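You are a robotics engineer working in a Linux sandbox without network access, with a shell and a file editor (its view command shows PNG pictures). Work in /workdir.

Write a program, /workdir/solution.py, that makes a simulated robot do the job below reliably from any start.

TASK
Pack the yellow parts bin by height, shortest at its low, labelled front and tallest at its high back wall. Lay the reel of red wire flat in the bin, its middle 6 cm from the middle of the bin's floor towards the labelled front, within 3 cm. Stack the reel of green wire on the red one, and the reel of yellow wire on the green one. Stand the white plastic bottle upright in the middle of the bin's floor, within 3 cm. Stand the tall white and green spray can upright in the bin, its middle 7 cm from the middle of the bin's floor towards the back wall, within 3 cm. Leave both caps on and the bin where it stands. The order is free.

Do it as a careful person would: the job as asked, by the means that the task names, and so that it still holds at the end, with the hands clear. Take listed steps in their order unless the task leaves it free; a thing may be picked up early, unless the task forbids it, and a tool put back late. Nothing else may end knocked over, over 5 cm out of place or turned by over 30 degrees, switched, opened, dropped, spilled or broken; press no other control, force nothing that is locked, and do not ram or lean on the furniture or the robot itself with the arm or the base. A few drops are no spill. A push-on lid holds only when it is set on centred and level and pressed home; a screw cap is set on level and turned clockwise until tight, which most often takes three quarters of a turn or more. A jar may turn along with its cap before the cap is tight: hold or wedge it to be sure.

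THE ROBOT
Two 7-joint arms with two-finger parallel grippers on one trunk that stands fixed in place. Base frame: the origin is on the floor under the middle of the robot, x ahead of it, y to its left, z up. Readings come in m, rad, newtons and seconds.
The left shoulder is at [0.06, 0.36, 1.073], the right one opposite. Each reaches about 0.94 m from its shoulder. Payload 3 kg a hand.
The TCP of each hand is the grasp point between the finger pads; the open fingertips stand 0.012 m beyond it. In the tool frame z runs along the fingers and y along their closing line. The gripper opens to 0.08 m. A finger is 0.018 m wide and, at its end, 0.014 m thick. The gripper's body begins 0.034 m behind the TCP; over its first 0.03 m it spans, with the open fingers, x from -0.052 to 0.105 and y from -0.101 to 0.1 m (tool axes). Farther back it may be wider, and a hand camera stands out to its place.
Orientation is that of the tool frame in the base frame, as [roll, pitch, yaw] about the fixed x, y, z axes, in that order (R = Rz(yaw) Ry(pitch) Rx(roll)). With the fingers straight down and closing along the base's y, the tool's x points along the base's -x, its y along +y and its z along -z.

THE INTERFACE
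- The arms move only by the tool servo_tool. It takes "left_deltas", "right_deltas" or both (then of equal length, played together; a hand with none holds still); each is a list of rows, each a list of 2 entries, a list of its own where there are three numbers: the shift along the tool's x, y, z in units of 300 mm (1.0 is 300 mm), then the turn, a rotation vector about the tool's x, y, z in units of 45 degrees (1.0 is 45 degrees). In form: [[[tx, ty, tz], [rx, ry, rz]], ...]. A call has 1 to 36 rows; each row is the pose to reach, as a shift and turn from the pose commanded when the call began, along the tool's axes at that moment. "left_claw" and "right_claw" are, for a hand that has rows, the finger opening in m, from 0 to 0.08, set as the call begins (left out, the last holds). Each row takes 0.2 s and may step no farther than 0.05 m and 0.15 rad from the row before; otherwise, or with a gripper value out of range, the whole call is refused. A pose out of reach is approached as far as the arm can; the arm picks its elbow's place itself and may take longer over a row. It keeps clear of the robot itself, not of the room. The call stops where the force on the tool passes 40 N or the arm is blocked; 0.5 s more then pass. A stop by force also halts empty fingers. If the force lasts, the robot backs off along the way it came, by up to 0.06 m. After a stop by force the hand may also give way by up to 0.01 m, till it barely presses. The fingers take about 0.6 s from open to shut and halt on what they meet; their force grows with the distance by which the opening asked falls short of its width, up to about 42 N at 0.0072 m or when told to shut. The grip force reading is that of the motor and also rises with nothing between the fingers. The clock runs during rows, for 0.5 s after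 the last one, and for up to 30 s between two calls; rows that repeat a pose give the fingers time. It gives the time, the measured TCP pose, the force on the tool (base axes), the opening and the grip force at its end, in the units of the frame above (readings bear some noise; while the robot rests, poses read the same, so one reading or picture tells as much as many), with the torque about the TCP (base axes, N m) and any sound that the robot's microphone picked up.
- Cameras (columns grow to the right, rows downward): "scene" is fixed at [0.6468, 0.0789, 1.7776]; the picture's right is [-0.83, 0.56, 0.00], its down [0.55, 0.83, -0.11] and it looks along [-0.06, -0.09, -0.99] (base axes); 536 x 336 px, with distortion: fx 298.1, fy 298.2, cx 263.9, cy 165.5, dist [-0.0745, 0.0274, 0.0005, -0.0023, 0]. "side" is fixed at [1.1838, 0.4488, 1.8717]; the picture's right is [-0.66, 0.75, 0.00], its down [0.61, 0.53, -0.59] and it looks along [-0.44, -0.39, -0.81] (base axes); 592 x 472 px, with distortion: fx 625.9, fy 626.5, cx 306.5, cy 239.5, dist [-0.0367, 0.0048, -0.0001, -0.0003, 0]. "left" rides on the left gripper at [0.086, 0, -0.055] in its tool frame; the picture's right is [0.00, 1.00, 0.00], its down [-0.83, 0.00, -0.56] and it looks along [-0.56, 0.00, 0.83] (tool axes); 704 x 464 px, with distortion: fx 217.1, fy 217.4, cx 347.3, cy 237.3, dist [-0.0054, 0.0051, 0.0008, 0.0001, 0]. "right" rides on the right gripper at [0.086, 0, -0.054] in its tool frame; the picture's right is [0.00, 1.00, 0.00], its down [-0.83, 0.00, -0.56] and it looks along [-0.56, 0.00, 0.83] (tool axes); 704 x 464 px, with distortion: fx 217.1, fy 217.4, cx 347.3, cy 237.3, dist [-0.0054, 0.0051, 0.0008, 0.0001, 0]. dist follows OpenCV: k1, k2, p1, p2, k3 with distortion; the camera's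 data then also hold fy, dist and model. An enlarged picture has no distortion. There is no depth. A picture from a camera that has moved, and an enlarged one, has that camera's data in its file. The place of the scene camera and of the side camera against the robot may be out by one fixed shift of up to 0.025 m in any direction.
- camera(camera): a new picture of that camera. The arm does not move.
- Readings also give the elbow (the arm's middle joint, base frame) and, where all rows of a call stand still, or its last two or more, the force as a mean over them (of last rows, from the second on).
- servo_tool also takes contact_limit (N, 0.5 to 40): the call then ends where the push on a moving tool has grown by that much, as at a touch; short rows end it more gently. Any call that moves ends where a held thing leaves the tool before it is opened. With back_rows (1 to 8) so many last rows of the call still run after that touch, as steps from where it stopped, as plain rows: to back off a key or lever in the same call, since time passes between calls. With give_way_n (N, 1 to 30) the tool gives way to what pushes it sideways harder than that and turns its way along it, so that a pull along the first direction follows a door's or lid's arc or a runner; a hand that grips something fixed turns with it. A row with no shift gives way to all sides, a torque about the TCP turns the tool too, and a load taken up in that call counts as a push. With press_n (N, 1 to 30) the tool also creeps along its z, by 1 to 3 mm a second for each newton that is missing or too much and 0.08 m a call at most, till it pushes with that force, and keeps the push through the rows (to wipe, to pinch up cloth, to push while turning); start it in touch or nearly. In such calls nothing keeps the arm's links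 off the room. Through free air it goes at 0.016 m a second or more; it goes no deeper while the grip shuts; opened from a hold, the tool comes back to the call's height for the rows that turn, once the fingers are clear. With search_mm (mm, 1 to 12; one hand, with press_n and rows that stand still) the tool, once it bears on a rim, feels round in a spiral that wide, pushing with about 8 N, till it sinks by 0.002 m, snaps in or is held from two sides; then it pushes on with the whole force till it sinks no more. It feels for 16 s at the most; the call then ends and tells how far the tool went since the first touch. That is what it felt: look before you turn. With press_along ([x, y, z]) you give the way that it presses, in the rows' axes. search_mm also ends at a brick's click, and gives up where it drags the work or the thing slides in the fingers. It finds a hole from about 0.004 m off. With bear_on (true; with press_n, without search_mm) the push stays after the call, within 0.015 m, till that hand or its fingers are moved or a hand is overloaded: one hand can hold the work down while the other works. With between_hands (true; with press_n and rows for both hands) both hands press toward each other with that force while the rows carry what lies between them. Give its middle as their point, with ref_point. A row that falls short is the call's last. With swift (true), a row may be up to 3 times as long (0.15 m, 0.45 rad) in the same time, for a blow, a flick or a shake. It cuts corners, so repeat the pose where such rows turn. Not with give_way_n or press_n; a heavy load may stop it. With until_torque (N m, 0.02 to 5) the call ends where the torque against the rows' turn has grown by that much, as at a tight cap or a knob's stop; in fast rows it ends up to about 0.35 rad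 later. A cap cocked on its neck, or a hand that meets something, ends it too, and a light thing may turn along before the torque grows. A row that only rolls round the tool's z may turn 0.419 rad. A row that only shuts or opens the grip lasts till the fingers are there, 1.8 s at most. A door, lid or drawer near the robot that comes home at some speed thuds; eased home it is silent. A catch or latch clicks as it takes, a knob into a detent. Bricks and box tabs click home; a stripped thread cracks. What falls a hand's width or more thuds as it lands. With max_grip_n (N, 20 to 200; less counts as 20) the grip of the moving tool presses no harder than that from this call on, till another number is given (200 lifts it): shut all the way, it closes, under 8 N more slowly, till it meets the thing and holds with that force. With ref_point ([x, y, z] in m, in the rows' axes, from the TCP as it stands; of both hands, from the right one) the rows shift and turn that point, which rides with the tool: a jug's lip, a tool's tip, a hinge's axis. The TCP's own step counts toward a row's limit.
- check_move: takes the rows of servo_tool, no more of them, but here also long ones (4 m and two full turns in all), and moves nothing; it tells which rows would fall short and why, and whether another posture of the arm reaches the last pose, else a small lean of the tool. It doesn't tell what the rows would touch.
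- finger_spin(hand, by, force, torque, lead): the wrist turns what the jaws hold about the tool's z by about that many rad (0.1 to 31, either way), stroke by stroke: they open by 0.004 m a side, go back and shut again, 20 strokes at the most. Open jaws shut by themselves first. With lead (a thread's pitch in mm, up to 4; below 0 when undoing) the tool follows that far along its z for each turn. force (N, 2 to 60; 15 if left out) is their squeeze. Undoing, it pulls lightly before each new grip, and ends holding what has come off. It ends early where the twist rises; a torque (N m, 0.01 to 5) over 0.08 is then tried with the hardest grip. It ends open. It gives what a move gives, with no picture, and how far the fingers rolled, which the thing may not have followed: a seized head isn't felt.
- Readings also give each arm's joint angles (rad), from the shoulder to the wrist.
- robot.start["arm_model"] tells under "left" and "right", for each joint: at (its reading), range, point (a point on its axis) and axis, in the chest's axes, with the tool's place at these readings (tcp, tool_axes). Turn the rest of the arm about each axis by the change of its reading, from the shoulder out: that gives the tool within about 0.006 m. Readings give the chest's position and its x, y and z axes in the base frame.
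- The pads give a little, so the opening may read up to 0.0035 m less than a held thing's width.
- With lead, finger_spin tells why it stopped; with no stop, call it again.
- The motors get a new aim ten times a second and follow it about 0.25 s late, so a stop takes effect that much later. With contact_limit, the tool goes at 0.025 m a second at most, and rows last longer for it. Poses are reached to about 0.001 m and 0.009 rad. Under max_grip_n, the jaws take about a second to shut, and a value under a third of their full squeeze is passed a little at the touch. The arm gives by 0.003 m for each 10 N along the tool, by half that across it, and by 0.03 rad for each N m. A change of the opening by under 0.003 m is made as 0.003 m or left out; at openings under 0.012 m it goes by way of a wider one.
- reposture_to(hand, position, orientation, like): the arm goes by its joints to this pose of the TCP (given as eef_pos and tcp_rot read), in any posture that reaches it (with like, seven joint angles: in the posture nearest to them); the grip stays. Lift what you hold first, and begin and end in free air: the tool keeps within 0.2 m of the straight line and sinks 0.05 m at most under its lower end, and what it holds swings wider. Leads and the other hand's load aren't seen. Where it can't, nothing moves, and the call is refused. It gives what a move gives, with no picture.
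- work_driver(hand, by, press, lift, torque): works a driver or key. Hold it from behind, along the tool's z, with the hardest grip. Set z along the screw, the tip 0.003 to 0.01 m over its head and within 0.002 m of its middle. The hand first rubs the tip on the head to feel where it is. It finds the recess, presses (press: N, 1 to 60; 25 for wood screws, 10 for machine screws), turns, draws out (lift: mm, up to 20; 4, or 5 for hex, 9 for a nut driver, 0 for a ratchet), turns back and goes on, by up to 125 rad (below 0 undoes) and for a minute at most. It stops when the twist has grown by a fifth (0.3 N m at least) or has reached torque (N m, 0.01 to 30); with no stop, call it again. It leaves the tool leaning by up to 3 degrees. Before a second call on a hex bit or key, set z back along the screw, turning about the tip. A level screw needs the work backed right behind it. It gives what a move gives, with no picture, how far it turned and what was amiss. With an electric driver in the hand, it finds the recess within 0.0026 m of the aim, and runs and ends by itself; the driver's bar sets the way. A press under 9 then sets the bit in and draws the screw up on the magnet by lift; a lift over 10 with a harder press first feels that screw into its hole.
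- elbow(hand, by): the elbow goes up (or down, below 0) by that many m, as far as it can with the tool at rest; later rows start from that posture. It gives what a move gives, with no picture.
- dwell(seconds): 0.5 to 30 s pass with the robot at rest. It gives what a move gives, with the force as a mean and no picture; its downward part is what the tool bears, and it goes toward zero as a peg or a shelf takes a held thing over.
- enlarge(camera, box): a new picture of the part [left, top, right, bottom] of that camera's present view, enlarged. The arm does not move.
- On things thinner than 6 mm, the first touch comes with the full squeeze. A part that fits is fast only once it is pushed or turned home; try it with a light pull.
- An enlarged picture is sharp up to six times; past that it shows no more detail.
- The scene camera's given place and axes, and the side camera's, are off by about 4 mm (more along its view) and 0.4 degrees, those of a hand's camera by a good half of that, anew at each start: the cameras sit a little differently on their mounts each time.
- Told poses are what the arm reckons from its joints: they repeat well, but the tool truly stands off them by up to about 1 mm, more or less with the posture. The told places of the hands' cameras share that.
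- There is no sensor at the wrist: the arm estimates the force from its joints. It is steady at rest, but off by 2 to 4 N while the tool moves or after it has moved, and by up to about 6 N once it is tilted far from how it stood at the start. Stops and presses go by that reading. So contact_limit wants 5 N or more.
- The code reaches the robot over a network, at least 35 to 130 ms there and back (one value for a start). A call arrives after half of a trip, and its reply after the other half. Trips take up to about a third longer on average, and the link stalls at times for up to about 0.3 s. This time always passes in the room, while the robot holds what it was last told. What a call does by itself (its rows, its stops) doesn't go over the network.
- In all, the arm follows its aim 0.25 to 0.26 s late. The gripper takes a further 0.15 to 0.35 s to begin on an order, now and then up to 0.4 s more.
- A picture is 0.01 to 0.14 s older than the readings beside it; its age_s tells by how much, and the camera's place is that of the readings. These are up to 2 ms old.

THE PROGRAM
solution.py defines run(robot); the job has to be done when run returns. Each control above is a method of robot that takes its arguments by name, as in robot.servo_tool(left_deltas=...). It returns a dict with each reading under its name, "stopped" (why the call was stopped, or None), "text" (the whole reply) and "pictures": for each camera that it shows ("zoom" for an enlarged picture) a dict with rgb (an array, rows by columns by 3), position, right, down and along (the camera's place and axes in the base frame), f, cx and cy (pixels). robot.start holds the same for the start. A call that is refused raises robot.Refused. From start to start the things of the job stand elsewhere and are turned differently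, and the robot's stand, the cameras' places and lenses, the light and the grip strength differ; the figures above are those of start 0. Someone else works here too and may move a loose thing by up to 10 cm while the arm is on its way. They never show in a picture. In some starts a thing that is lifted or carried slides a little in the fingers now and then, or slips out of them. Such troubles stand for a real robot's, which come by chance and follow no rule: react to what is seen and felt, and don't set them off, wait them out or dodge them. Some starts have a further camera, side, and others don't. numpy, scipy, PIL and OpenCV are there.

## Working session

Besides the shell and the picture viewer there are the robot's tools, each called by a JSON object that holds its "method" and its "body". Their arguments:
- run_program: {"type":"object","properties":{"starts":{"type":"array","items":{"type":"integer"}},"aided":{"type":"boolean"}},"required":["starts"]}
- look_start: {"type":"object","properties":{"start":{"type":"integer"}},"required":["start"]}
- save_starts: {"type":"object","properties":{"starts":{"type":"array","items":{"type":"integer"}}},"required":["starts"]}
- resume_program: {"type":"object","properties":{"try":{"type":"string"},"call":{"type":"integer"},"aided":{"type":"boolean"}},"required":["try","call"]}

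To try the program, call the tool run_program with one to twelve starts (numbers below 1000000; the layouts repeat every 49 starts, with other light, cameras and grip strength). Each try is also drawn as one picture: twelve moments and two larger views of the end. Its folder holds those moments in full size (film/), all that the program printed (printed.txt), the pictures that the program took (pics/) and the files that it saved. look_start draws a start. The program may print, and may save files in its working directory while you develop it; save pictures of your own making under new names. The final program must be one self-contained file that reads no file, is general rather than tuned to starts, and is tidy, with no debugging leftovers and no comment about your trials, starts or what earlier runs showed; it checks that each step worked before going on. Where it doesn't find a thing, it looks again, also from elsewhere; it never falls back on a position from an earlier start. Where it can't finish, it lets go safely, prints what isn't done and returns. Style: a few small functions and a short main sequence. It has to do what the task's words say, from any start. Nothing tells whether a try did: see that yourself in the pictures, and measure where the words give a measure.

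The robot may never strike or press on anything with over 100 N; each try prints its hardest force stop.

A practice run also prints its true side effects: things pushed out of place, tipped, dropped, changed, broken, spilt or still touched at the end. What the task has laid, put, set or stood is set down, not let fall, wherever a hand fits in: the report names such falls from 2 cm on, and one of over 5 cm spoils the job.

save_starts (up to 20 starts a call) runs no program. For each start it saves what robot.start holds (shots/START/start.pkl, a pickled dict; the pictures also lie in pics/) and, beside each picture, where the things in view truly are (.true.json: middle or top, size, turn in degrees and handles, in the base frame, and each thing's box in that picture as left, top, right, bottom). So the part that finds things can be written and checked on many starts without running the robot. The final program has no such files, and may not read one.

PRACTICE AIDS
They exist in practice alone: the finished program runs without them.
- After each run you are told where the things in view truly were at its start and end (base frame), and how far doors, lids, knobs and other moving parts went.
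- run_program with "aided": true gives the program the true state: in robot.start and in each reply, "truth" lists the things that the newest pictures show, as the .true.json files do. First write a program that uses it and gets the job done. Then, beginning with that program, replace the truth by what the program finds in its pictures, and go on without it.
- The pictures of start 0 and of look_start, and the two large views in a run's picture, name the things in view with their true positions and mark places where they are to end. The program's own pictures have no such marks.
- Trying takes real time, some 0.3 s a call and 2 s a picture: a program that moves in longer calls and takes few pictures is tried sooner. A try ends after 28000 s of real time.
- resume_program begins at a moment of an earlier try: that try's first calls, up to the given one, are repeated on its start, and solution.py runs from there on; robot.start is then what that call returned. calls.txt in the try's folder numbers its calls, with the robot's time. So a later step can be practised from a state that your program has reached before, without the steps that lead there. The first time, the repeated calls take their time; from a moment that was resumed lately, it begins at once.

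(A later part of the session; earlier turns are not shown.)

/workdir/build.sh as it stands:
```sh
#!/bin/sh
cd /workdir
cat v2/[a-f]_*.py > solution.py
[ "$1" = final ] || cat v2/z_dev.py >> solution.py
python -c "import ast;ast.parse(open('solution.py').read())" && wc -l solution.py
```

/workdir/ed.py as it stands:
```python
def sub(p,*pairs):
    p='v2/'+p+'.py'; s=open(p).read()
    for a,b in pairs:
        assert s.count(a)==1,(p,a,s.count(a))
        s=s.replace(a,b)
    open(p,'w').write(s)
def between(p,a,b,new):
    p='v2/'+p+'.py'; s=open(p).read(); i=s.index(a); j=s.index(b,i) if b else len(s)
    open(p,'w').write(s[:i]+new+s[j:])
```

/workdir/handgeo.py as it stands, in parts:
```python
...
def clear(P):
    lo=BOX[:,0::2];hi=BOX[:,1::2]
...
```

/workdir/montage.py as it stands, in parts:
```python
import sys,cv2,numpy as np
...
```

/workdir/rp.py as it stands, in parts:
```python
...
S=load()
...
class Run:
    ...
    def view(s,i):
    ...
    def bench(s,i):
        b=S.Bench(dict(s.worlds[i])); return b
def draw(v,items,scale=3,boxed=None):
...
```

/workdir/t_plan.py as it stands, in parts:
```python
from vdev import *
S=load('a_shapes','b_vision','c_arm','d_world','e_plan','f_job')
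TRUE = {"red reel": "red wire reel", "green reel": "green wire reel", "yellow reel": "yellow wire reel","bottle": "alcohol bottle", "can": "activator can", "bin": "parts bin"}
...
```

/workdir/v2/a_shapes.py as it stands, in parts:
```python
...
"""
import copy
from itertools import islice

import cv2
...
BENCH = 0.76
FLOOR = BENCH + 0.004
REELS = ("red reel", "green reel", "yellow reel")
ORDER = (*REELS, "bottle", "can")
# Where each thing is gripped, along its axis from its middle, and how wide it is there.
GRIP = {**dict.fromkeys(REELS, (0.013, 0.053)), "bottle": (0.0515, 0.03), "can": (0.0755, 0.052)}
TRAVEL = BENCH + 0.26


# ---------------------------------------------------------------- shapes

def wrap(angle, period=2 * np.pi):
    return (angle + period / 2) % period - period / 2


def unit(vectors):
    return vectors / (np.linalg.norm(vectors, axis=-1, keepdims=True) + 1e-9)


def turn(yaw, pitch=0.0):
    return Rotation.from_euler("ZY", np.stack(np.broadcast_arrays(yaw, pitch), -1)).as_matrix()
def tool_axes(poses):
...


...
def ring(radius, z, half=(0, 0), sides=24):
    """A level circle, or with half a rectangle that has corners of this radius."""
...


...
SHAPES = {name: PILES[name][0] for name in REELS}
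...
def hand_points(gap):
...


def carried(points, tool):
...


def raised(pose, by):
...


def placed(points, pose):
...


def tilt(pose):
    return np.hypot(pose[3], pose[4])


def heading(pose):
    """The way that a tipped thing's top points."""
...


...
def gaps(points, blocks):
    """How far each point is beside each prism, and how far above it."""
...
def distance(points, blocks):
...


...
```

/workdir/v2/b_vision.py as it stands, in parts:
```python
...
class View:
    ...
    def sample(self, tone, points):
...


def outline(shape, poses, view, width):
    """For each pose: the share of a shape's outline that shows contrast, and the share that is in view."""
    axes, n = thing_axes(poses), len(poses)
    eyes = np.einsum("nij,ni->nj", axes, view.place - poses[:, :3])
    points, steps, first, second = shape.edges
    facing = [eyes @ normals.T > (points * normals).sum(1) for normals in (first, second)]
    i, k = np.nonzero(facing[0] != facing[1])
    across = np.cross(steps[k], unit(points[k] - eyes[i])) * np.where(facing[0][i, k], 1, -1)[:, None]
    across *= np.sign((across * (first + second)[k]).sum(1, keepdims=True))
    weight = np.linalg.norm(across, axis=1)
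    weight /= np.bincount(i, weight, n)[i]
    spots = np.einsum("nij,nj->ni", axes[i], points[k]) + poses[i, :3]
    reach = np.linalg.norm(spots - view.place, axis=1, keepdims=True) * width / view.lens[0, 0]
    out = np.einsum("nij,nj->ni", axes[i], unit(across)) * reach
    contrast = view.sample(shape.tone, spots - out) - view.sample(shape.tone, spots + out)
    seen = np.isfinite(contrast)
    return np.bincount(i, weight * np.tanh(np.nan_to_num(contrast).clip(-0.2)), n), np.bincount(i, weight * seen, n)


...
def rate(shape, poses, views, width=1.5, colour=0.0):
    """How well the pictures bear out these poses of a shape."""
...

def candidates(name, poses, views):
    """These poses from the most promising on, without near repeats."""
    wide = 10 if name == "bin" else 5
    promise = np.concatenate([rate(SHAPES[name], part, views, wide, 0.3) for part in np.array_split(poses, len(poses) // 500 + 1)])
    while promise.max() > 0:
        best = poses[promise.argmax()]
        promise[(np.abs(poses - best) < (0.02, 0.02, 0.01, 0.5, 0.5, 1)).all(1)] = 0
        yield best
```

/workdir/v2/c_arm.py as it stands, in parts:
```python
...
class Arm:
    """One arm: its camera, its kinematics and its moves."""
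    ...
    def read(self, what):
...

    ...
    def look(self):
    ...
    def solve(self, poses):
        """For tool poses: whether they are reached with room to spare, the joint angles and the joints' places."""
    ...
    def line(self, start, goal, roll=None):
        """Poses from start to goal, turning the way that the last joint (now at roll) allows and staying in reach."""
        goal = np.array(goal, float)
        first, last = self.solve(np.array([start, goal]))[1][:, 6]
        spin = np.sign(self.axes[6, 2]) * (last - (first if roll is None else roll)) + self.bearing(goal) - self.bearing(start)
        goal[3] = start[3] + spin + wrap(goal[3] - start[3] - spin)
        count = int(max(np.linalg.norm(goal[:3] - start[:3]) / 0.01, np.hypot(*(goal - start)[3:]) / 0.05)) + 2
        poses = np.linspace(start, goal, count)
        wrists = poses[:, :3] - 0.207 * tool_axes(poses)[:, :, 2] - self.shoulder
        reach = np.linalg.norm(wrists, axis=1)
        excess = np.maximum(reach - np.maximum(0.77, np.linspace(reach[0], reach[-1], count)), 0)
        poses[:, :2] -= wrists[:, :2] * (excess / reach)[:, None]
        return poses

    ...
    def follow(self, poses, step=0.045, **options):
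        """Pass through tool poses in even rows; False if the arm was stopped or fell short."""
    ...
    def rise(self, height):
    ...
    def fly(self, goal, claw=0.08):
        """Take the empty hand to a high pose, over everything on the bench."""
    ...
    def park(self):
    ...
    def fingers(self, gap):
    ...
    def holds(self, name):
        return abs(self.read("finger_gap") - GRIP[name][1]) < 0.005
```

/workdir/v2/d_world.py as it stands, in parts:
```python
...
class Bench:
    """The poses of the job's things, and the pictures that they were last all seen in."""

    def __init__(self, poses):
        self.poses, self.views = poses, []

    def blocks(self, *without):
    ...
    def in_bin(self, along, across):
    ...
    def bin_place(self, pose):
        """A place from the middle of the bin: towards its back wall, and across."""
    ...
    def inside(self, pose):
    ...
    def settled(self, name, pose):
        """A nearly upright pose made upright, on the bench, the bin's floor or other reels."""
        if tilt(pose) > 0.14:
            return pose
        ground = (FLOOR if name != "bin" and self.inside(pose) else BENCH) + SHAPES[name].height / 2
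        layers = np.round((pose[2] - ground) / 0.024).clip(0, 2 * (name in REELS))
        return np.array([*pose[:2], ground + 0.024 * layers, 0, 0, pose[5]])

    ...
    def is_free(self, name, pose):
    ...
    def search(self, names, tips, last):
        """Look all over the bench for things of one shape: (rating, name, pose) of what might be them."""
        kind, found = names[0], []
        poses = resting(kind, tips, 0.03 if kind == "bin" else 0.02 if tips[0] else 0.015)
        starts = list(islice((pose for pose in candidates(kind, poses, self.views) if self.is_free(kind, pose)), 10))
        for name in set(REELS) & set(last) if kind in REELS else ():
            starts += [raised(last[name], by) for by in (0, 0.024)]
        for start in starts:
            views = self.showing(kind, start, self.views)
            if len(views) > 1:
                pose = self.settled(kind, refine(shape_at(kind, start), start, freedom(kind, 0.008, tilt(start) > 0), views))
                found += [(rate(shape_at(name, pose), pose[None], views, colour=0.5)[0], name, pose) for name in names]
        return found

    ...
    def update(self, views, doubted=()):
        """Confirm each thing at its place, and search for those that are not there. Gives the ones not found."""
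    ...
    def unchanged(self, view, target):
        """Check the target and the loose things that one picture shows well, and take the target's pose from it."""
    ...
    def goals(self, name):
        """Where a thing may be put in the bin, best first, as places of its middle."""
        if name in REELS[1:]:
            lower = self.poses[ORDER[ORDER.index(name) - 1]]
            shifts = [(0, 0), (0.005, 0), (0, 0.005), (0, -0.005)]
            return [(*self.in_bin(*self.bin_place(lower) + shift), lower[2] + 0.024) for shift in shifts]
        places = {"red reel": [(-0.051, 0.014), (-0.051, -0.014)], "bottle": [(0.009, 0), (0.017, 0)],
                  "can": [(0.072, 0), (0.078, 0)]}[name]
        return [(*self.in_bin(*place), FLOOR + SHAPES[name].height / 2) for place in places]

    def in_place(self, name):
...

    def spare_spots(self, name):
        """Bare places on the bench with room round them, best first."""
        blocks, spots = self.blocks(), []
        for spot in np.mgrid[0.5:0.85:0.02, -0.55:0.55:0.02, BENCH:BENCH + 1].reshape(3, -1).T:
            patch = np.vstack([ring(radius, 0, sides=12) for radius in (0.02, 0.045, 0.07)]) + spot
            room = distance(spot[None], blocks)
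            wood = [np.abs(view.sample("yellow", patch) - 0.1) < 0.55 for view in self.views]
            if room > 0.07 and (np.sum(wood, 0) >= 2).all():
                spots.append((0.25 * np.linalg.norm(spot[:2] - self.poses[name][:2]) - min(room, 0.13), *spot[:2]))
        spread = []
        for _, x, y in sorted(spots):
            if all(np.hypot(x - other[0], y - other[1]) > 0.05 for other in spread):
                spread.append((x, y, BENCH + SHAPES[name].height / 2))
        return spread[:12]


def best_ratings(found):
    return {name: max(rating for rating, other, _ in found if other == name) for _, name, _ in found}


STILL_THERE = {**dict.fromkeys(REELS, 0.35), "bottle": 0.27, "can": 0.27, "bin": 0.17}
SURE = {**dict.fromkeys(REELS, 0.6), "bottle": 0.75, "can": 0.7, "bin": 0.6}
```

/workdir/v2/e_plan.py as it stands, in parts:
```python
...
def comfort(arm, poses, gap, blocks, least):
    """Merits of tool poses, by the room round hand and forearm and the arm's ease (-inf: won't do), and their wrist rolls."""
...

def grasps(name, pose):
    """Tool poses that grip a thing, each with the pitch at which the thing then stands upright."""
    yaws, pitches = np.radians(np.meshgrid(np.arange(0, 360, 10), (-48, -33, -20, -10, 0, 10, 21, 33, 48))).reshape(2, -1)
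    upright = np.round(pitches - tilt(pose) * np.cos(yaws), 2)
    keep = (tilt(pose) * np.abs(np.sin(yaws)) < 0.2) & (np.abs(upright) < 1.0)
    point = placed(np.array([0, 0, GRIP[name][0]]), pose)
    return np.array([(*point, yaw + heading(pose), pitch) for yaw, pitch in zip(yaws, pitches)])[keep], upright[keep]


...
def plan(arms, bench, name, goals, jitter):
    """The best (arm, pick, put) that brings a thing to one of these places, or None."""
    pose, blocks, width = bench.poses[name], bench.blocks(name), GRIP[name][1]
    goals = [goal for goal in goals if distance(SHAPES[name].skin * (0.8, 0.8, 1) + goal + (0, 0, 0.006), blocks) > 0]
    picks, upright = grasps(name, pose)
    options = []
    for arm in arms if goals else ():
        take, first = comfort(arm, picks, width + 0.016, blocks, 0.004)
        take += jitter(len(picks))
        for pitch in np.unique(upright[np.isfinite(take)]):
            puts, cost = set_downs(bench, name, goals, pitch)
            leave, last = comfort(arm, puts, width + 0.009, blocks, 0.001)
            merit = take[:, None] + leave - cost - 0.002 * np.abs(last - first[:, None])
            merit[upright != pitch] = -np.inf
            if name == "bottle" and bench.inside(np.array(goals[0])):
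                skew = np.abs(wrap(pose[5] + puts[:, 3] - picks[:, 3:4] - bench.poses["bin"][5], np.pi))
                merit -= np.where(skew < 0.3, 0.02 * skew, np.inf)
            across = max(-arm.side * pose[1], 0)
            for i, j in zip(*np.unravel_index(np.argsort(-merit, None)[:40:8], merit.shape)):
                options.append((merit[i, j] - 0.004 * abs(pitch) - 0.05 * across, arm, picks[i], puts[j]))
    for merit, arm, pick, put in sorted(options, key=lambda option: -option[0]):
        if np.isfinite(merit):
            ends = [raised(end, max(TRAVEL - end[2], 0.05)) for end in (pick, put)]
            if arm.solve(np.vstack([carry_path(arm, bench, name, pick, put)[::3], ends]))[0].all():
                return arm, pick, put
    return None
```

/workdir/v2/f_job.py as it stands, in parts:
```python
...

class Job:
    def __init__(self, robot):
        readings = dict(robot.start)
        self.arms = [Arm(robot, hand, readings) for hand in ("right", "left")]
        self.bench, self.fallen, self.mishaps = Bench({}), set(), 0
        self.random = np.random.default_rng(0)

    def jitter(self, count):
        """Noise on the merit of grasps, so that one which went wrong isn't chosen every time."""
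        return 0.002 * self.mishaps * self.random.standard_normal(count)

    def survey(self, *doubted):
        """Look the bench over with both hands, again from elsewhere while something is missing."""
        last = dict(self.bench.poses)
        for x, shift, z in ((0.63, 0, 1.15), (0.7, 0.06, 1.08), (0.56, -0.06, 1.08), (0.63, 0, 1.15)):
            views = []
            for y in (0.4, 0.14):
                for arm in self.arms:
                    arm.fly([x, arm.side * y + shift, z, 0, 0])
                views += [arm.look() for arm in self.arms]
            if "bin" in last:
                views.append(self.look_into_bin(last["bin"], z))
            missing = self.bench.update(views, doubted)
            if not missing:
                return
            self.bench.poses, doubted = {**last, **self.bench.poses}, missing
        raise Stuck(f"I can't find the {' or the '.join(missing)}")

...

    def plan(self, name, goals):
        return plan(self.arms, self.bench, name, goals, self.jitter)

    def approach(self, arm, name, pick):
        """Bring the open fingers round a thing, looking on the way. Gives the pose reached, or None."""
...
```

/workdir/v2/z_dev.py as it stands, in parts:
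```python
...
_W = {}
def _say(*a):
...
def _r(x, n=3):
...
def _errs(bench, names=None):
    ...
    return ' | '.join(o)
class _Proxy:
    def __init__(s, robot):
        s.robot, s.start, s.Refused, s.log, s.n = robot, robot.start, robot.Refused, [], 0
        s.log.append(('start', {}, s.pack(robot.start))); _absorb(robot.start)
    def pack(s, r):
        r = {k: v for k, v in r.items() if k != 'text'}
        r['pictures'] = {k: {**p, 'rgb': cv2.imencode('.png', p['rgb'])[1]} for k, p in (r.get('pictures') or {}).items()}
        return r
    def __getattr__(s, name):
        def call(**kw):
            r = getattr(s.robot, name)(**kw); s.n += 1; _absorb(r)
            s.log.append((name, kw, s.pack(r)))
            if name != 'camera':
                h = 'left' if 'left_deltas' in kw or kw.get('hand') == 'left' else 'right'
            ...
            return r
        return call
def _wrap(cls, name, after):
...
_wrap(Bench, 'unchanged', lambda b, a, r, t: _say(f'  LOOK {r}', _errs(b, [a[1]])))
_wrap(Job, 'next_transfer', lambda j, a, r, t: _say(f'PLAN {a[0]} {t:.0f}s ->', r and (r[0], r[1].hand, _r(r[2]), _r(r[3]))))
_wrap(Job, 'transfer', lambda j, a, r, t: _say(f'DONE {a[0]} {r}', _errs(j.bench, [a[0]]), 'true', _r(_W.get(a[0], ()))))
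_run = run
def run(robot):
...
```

View /workdir/pics/m.png

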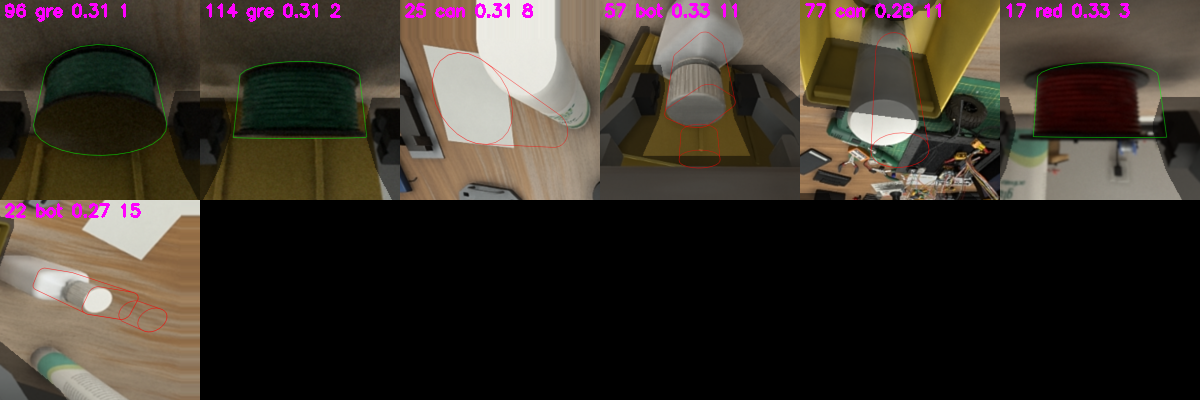

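```bash
cd /workdir && python - <<'EOF'
from ed import *
sub('a_shapes',('''# Where each thing is gripped, along its axis from its middle, and how wide it is there.
GRIP = {**dict.fromkeys(REELS, (0.013, 0.053)), "bottle": (0.0515, 0.03), "can": (0.0755, 0.052)}
TRAVEL = BENCH + 0.26
''','''TRAVEL = BENCH + 0.26
# Where a thing may be gripped, along its axis from its middle, firmest first; and how wide it is there.
GRIPS = {**dict.fromkeys(REELS, (0.007, 0.013, 0.02)), "bottle": (0.0495,), "can": (0.0735,)}
WIDTH = {**dict.fromkeys(REELS, 0.053), "bottle": 0.03, "can": 0.052}
# The least ratings for a thing to be still where it was, and to be found anew.
STILL_THERE = {**dict.fromkeys(REELS, 0.27), "bottle": 0.27, "can": 0.27, "bin": 0.17}
SURE = {**dict.fromkeys(REELS, 0.72), "bottle": 0.75, "can": 0.7, "bin": 0.6}

Move = namedtuple("Move", "name arm grip pick put goal")


class Stuck(Exception):
    """The job can't go on."""
'''),('import copy\n','import copy\nfrom collections import namedtuple\n'))
sub('c_arm',('GRIP[name][1]','WIDTH[name]'))
between('b_vision','def candidates',None,'''def candidates(name, poses, views):
    """These poses from the most promising on, going by the two views that show each best, without near repeats."""
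    wide, parts = 10 if name == "bin" else 5, np.array_split(poses, len(poses) // 500 + 1)
    promise = [np.concatenate([rate(SHAPES[name], part, [view], wide, 0.3) for part in parts]) for view in views]
    promise = np.sort(promise, 0)[-2:].sum(0)
    while promise.max() > 0:
        best = poses[promise.argmax()]
        promise[(np.abs(poses - best) < (0.03, 0.03, 0.01, 0.5, 0.5, 1)).all(1)] = 0
        yield best
''')
between('d_world','\n\nSTILL_THERE =',None,'')
sub('d_world',('if self.is_free(kind, pose)), 10))','if self.is_free(kind, pose)), 20))'),
('''    def __init__(self, poses):
        self.poses, self.views = poses, []
''','''    def __init__(self, poses, views):
        self.poses, self.views = poses, views

    def changed(self, changes):
        """The bench as it would be with things in these poses (None: gone)."""
        return Bench({name: pose for name, pose in {**self.poses, **changes}.items() if pose is not None}, self.views)
'''),
('''        """Where a thing may be put in the bin, best first, as places of its middle."""''','''        """The poses in which a thing may be put in the bin, best first."""'''),
('[(*self.in_bin(*self.bin_place(lower) + shift), lower[2] + 0.024) for shift in shifts]','[upright(*self.in_bin(*self.bin_place(lower) + shift), lower[2] + 0.024) for shift in shifts]'),
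('[(*self.in_bin(*place), FLOOR + SHAPES[name].height / 2) for place in places]','[upright(*self.in_bin(*place), FLOOR + SHAPES[name].height / 2) for place in places]'))
between('d_world','    def spare_spots','def best_ratings','''    def spare_spots(self, name):
        """Poses on bare wood with room round them, those on the thing's way to the bin first."""
        blocks, ends, spots = self.blocks(name), np.array([self.poses[name], self.poses["bin"]]), []
        patch = np.vstack([ring(radius, 0, sides=12) for radius in (0.02, 0.04, 0.065)])
        for spot in np.mgrid[0.5:0.85:0.02, -0.55:0.55:0.02, BENCH:BENCH + 1].reshape(3, -1).T:
            wood = np.sum([np.abs(view.sample("yellow", patch + spot) - 0.1) < 0.55 for view in self.views], 0) >= 2
            room = distance(spot[None], blocks)
            if room > 0.045 and (wood | (gaps(patch + spot, self.blocks())[0].min(0) < 0.012)).all():
                spots.append((0.3 * np.linalg.norm(ends[:, :2] - spot[:2], axis=1).sum() - min(room, 0.1), *spot[:2]))
        spread = [ends[0]]
        for _, x, y in sorted(spots):
            if all(np.hypot(x - other[0], y - other[1]) > 0.05 for other in spread):
                spread.append(upright(x, y, BENCH + SHAPES[name].height / 2))
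        return spread[1:21]


''')
sub('a_shapes',('def tilt(pose):','''def upright(x, y, z, spin=0.0):
    return np.array([x, y, z, 0, 0, spin])


def tilt(pose):'''))
sub('d_world',('np.array([*pose[:2], ground + 0.024 * layers, 0, 0, pose[5]])','upright(*pose[:2], ground + 0.024 * layers, pose[5])'))
between('e_plan','def grasps',None,'''def grasps(pose, grip):
    """Tool poses that grip a thing, each with the pitch at which the thing then stands upright."""
    yaws, pitches = np.radians(np.meshgrid(np.arange(0, 360, 10), (-48, -33, -20, -10, 0, 10, 21, 33, 48))).reshape(2, -1)
    standing = np.round(pitches - tilt(pose) * np.cos(yaws), 2)
    keep = (tilt(pose) * np.abs(np.sin(yaws)) < 0.2) & (np.abs(standing) < 1.0)
    point = placed(np.array([0, 0, grip]), pose)
    return np.array([(*point, yaw + heading(pose), pitch) for yaw, pitch in zip(yaws, pitches)])[keep], standing[keep]


def set_downs(bench, goals, grip, pitch):
    """Tool poses that bring a thing to these goals, and each one's goal by number."""
    yaws = np.radians(np.arange(0, 360, 10)) + bench.poses["bin"][5]
    poses = []
    for goal in goals:
        # The hand meets the bin's walls before a reel is quite down on its floor.
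        short = 0.018 * (bench.inside(goal) and goal[2] < FLOOR + 0.02)
        poses += [(*goal[:2], goal[2] + grip + short, yaw, pitch) for yaw in yaws]
    return np.array(poses), np.repeat(np.arange(len(goals)), len(yaws))


def slack(move):
    """How far a thing could slide down in the fingers and still be held."""
    return SHAPES[move.name].height / 2 - move.grip + 0.012


def carry_path(bench, move, roll=None):
    """The way from pick to over put, no higher than hand and load need to clear things."""
    load = (placed(SHAPES[move.name].skin, bench.poses[move.name]) - move.pick[:3] - (0, 0, slack(move))) @ tool_axes(move.pick)
    points, blocks = np.vstack([hand_points(WIDTH[move.name]), load]), bench.blocks(move.name)
    poses = move.arm.line(raised(move.pick, 0.02), raised(move.put, slack(move) + 0.005), roll)
    for pose in poses:
        body = carried(points, pose)
        beside, above = gaps(body, blocks)
        pose[2] += max(0.01 - above[beside < 0.022].min(initial=1), BENCH + 0.005 - body[:, 2].min(), 0)
    travelled = np.append(0, np.cumsum(np.linalg.norm(np.diff(poses[:, [0, 1, 3, 4]], axis=0) * (1, 1, 0.1, 0.1), axis=1)))
    poses[:, 2] = (poses[:, 2] - 2 * np.abs(travelled - travelled[:, None])).max(1)
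    return poses


def is_reachable(bench, move):
    ends = [raised(end, max(TRAVEL - end[2], 0.05)) for end in (move.pick, move.put)]
    return move.arm.solve(np.vstack([carry_path(bench, move)[::3], ends]))[0].all()


class Planner:
    """Chooses moves. Each mishap adds some chance to the choice, so that a grasp which went wrong isn't taken every time."""

    def __init__(self, arms):
        self.arms, self.mishaps, self.random = arms, 0, np.random.default_rng(0)

    def options(self, bench, name, goals, arm, grip):
        """Some good moves for one arm and grip, with their merits."""
        pose, blocks = bench.poses[name], bench.blocks(name)
        picks, standing = grasps(pose, grip)
        take, first = comfort(arm, picks, WIDTH[name] + 0.016, blocks, 0.004)
        take += 0.001 * min(self.mishaps, 5) * self.random.standard_normal(len(picks)) - 0.05 * max(-arm.side * pose[1], 0)
        for pitch in np.unique(standing[np.isfinite(take)]):
            puts, ranks = set_downs(bench, goals, grip, pitch)
            leave, last = comfort(arm, puts, WIDTH[name] + 0.009, blocks, 0.001)
            merit = np.where(standing == pitch, take - 0.006 * pitch ** 2, -np.inf)[:, None] + leave - 0.002 * ranks
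            merit -= 0.002 * np.abs(last - first[:, None])
            spins = pose[5] + puts[:, 3] - picks[:, 3:4]
            if name == "bottle" and bench.inside(goals[0]):
                skew = np.abs(wrap(spins - bench.poses["bin"][5], np.pi))
                merit -= np.where(skew < 0.3, 0.02 * skew, np.inf)
            for i, j in zip(*np.unravel_index(np.argsort(-merit, None)[:40:8], merit.shape)):
                if np.isfinite(merit[i, j]):
                    yield merit[i, j], Move(name, arm, grip, picks[i], puts[j], upright(*goals[ranks[j]][:3], spins[i, j]))

    def move(self, bench, name, goals):
        """The best move that brings a thing to one of these goals, or None."""
        core = SHAPES[name].skin * (0.8, 0.8, 1)
        goals = [goal for goal in goals if distance(placed(core, raised(goal, 0.006)), bench.blocks(name)) > 0]
        for grip in GRIPS[name] if goals else ():
            options = [option for arm in self.arms for option in self.options(bench, name, goals, arm, grip)]
            for _, move in sorted(options, key=lambda option: -option[0]):
                if is_reachable(bench, move):
                    return move
        return None

    def packing(self, bench, name, halts=()):
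        """A move into the bin, or else to one of these halts."""
        return self.move(bench, name, bench.goals(name)) or self.move(bench, name, halts)

    def making_way(self, bench, name):
        """A move after which a thing can be packed: of things out of the bin, of itself, or of its neighbours."""
        for other in reversed(ORDER[ORDER.index(name) + 1:]):
            if bench.inside(bench.poses[other]):
                return self.move(bench, other, bench.spare_spots(other)[:6])
        halts = first(3, (spot for spot in bench.spare_spots(name) if self.packing(bench.changed({name: spot}), name)))
        move = self.move(bench, name, halts)
        near = sorted((other for other in ORDER if other != name and not bench.inside(bench.poses[other])),
                      key=lambda other: np.linalg.norm(bench.poses[other][:2] - bench.poses[name][:2]))
        for other, *rest in [*combinations(near, 1), *combinations(near[:3], 2)]:
            cleared = bench.changed(dict.fromkeys([other, *rest]))
            if not move and self.packing(cleared, name, halts):
                spots = (spot for spot in bench.spare_spots(other) if self.packing(cleared.changed({other: spot}), name, halts))
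                move = self.move(bench, other, first(3, spots))
        return move
''')
sub('e_plan',('take, first = comfort','take, before = comfort'),('leave, last = comfort','leave, after = comfort'),('np.abs(last - first[:, None])','np.abs(after - before[:, None])'))
sub('a_shapes',('from itertools import islice','from itertools import combinations, islice'),('def wrap(','''def first(count, items):
    return list(islice(items, count))


def wrap('''))
sub('d_world',('list(islice((pose for pose in candidates(kind, poses, self.views) if self.is_free(kind, pose)), 20))','first(20, (pose for pose in candidates(kind, poses, self.views) if self.is_free(kind, pose)))'))
sub('b_vision',('points, steps, first, second = shape.edges','points, steps, one, other = shape.edges'),('for normals in (first, second)]','for normals in (one, other)]'),('(first + second)[k]','(one + other)[k]'))
sub('c_arm',('first, last = self.solve','before, after = self.solve'),('(last - (first if roll is None else roll))','(after - (before if roll is None else roll))'))
between('f_job','class Job:','    def survey','''class Job:
    def __init__(self, robot):
        readings = dict(robot.start)
        self.arms = [Arm(robot, hand, readings) for hand in ("right", "left")]
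        self.bench, self.planner, self.fallen = Bench({}, []), Planner(self.arms), set()

''')
between('f_job','    def plan(',None,'''    def approach(self, move):
        """Bring the open fingers round a thing, looking on the way; False if it isn't there or the way is blocked."""
        arm, pick = move.arm, move.pick
        for other in self.arms:
            if other is not arm:
                other.park()
        if not arm.fly(raised(pick, max(TRAVEL - pick[2], 0.08)), WIDTH[move.name] + 0.016):
            return False
        for height in (0.05, 0, None):
            if not self.bench.unchanged(arm.look(), move.name):
                return False
            pick = np.array([*placed(np.array([0, 0, move.grip]), self.bench.poses[move.name]), *pick[3:]])
            if np.linalg.norm((pick - move.pick)[:3]) > 0.009:
                return False
            if height is not None and not arm.move(raised(pick, height), step=0.01, contact_limit=9):
                return False
        return True

    def carry(self, move):
        """Take a held thing to its goal and lower it till it bears; False if it is lost or meets something on the way."""
        arm = move.arm
        if not arm.follow(carry_path(self.bench, move, arm.read("joint angles")[6]), step=0.04):
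            return False
        for _ in range(2):
            if arm.holds(move.name) and arm.pose()[2] > move.put[2] + 0.004:
                arm.move(raised(move.put, -0.006), step=0.004, contact_limit=7)
        return arm.holds(move.name) and arm.pose()[2] < move.put[2] + slack(move) + 0.003

    def put_back(self, move):
        arm = move.arm
        height = max(arm.pose()[2], FLOOR + 0.16 + SHAPES[move.name].height / 2 + move.grip)
        if arm.rise(height) and arm.move(raised(move.pick, height - move.pick[2])):
            arm.move(raised(move.pick, -0.004), step=0.004, contact_limit=9)

    def transfer(self, move):
        """Carry out a move; False where something came between."""
        name, arm = move.name, move.arm
        if not self.approach(move):
            return False
        move = move._replace(pick=arm.pose())
        arm.fingers(0)
        gripped = arm.holds(name)
        arrived = gripped and self.carry(move)
        if gripped and not arrived and arm.holds(name):
            self.put_back(move)
        if gripped and not arm.holds(name):
            self.fallen.add(name)
        arm.fingers(WIDTH[name] + 0.009)
        if not arrived:
            return False
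        self.fallen.discard(name)
        self.bench.poses[name] = move.goal
        return arm.rise(max(TRAVEL, move.put[2] + 0.08)) and self.bench.unchanged(arm.look(), name)

    def next_move(self):
        """What to do next, or None when all is in place. A thing that fell into place is set down anew where the hand gets at it."""
        for name in ORDER:
            done = self.bench.in_place(name)
            move = self.planner.packing(self.bench, name) if name in self.fallen or not done else None
            if not move and not done:
                move = self.planner.making_way(self.bench, name)
                if not move:
                    raise Stuck(f"the hand can't get at the {name}")
            if move:
                return move
            self.fallen.discard(name)
        return None

    def undone(self):
        return [name for name in ORDER if len(self.bench.poses) < len(SHAPES) or not self.bench.in_place(name)]

    def pack(self):
        for _ in range(25):
            move = self.next_move()
            if not move:
                self.survey()
                if not self.undone():
                    return
            elif not self.transfer(move):
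                self.planner.mishaps += 1
                self.survey(*self.fallen & {move.name})


def run(robot):
    job = Job(robot)
    try:
        job.survey()
        job.pack()
    except (Stuck, robot.Refused) as reason:
        print(f"Stopped: {reason}")
    for arm in job.arms:
        arm.park()
    print(f"Not done: {', '.join(job.undone())}" if job.undone() else "The bin is packed.")
''')
s=open('v2/z_dev.py').read()
i=s.index("_wrap(Job, 'next_transfer'"); j=s.index('_run = run')
s=s[:i]+'''_wrap(Job, 'next_move', lambda j, a, r, t: _say(f'PLAN {t:.0f}s ->', r and (r.name, r.arm.hand, r.grip, _r(r.pick), _r(r.put))))
_wrap(Job, 'transfer', lambda j, a, r, t: _say(f'DONE {a[0].name} {r}', _errs(j.bench, [a[0].name]), 'true', _r(_W.get(a[0].name, ()))))
'''+s[j:]
open('v2/z_dev.py','w').write(s)
s=open('rp.py').read().replace('S.Bench(dict(s.worlds[i]))','S.Bench(dict(s.worlds[i]),[])'); open('rp.py','w').write(s)
EOF
cat > t17.py <<'EOF'
# first survey + whole plan offline, from logged pictures
from rp import *
exec(open('v2/z_dev.py').read().split('class _Proxy')[0].replace('wrap(','S.wrap(').replace('tilt(p)','S.tilt(p)'))
for name in sys.argv[1:]:
    R=Run(name); j=R.job; b=j.bench; t=time.time(); miss=b.update([R.view(i) for i in R.looks[:4]])
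    _W.clear(); _W.update({n:np.array([*p[:3],0,np.degrees(p[5])]) for n,p in R.worlds[R.looks[3]].items()})
    print(name,miss,_errs(b),round(time.time()-t),flush=True); o=''
    for k in range(10):
        t=time.time()
        try: m=j.next_move()
        except S.Stuck as e: o+=str(e); break
        if not m: break
        o+=f' {m.name[:3]} {m.arm.hand[0]} g{m.grip*1000:.0f} p{np.degrees(m.pick[4]):.0f}'+('' if b.inside(m.goal) else f' to {m.goal[:2].round(2)} {time.time()-t:.0f}s')+' |'; b.poses[m.name]=m.goal
    print('    ',o,flush=True)
EOF
(python t17.py 010_start51 010_start52 010_start49 010_start53 009_start1 > dev/p0.txt 2>&1 & python t17.py 010_start86 010_start57 010_start54 010_start58 009_start29 > dev/p1.txt 2>&1; wait); cat dev/p0.txt dev/p1.txt
```

```text
010_start51 [] red -2,-1 | gre -2,-3 | yel -3,-0 | bot 1,-1 a-0 | can 2,-1 | bin -1,-1 a1 35
      red r g13 p21 | bot r g50 p10 to [0.68 0.15] 17s | gre r g13 p-10 | yel l g7 p10 | bot l g50 p-20 | can r g74 p-20 |
010_start52 [] red 1,1 | gre -1,-1 | yel -1,0 | bot 2,0 a-1 | can 1,2 | bin 2,0 a-1 33
      red r g20 p10 | gre r g7 p10 | yel l g7 p0 | bot r g50 p10 | can r g74 p33 |
010_start49 [] red -2,-1 | gre -2,-1 | yel -2,-2 | bot 1,1 a4 | can 2,-0 | bin 1,-1 a1 29
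      red r g13 p10 | gre r g7 p10 | yel l g7 p10 | bot r g50 p10 | can r g74 p-33 |
010_start53 [] red -2,-1 | gre -3,-2 | yel -4,-0 | bot 1,-2 a-6 | can 0,-1 | bin -1,-1 a-0 36
      red r g13 p21 | gre r g7 p21 | yel l g7 p10 | bot r g50 p0 | can r g74 p10 |
009_start1 [] red -0,-1 | gre -0,-1 | yel -3,0 | bot 2,-1 a-0 | can 2,-0 | bin 2,1 a0 35
      red r g13 p21 | gre r g7 p21 | yel l g7 p0 | bot r g50 p-20 | can r g74 p33 |
010_start86 [] red -1,1 | gre -1,1 | yel -1,1 | bot 2,1 a-3 | can 2,-0 | bin 0,2 a1 37
      red r g20 p0 | gre l g7 p21 | yel l g7 p0 | bot r g50 p10 | can r g74 p-33 |
010_start57 [] red -0,0 | gre -1,-1 | yel -2,0 | bot 2,0 a-3 | can 3,-0 | bin 1,0 a1 36
      red r g7 p0 to [ 0.7  -0.19] 53s | red l g13 p21 | gre l g7 p21 | yel l g7 p0 | bot r g50 p21 | can r g74 p48 |
010_start54 [] red -3,-2 | gre -4,-0 | yel -2,4 | bot 3,3 a-7 | can 0,1 | bin -1,1 a0 36
      red r g13 p21 | gre r g7 p21 | yel l g7 p10 | bot r g50 p0 | can r g74 p-20 |
010_start58 [] red -2,3 | gre -1,1 | yel -3,0 | bot 1,1 a1 | can 0,1 | bin -1,1 a0 35
      red r g13 p21 | gre r g7 p21 | yel l g7 p0 | bot r g50 p0 | can r g74 p0 |
009_start29 [] red -2,1 | gre -3,-2 | yel -5,-1 | bot -0,0 a4 | can 1,0 | bin -1,-0 a0 21
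      red r g13 p21 | gre r g7 p10 | yel l g7 p10 | bot r g50 p0 | can r g74 p-20 |
```

```bash
cd /workdir && python - <<'EOF'
from ed import *
sub('a_shapes',('"can": (0.0735,)','"can": (0.0755,)'))
sub('e_plan',('''        for grip in GRIPS[name] if goals else ():
''','''        grips = GRIPS[name] if bench.inside(bench.poses[name]) else GRIPS[name][:2]
        for grip in grips if goals else ():
'''))
EOF
./build.sh
```

```text
941 solution.py
```

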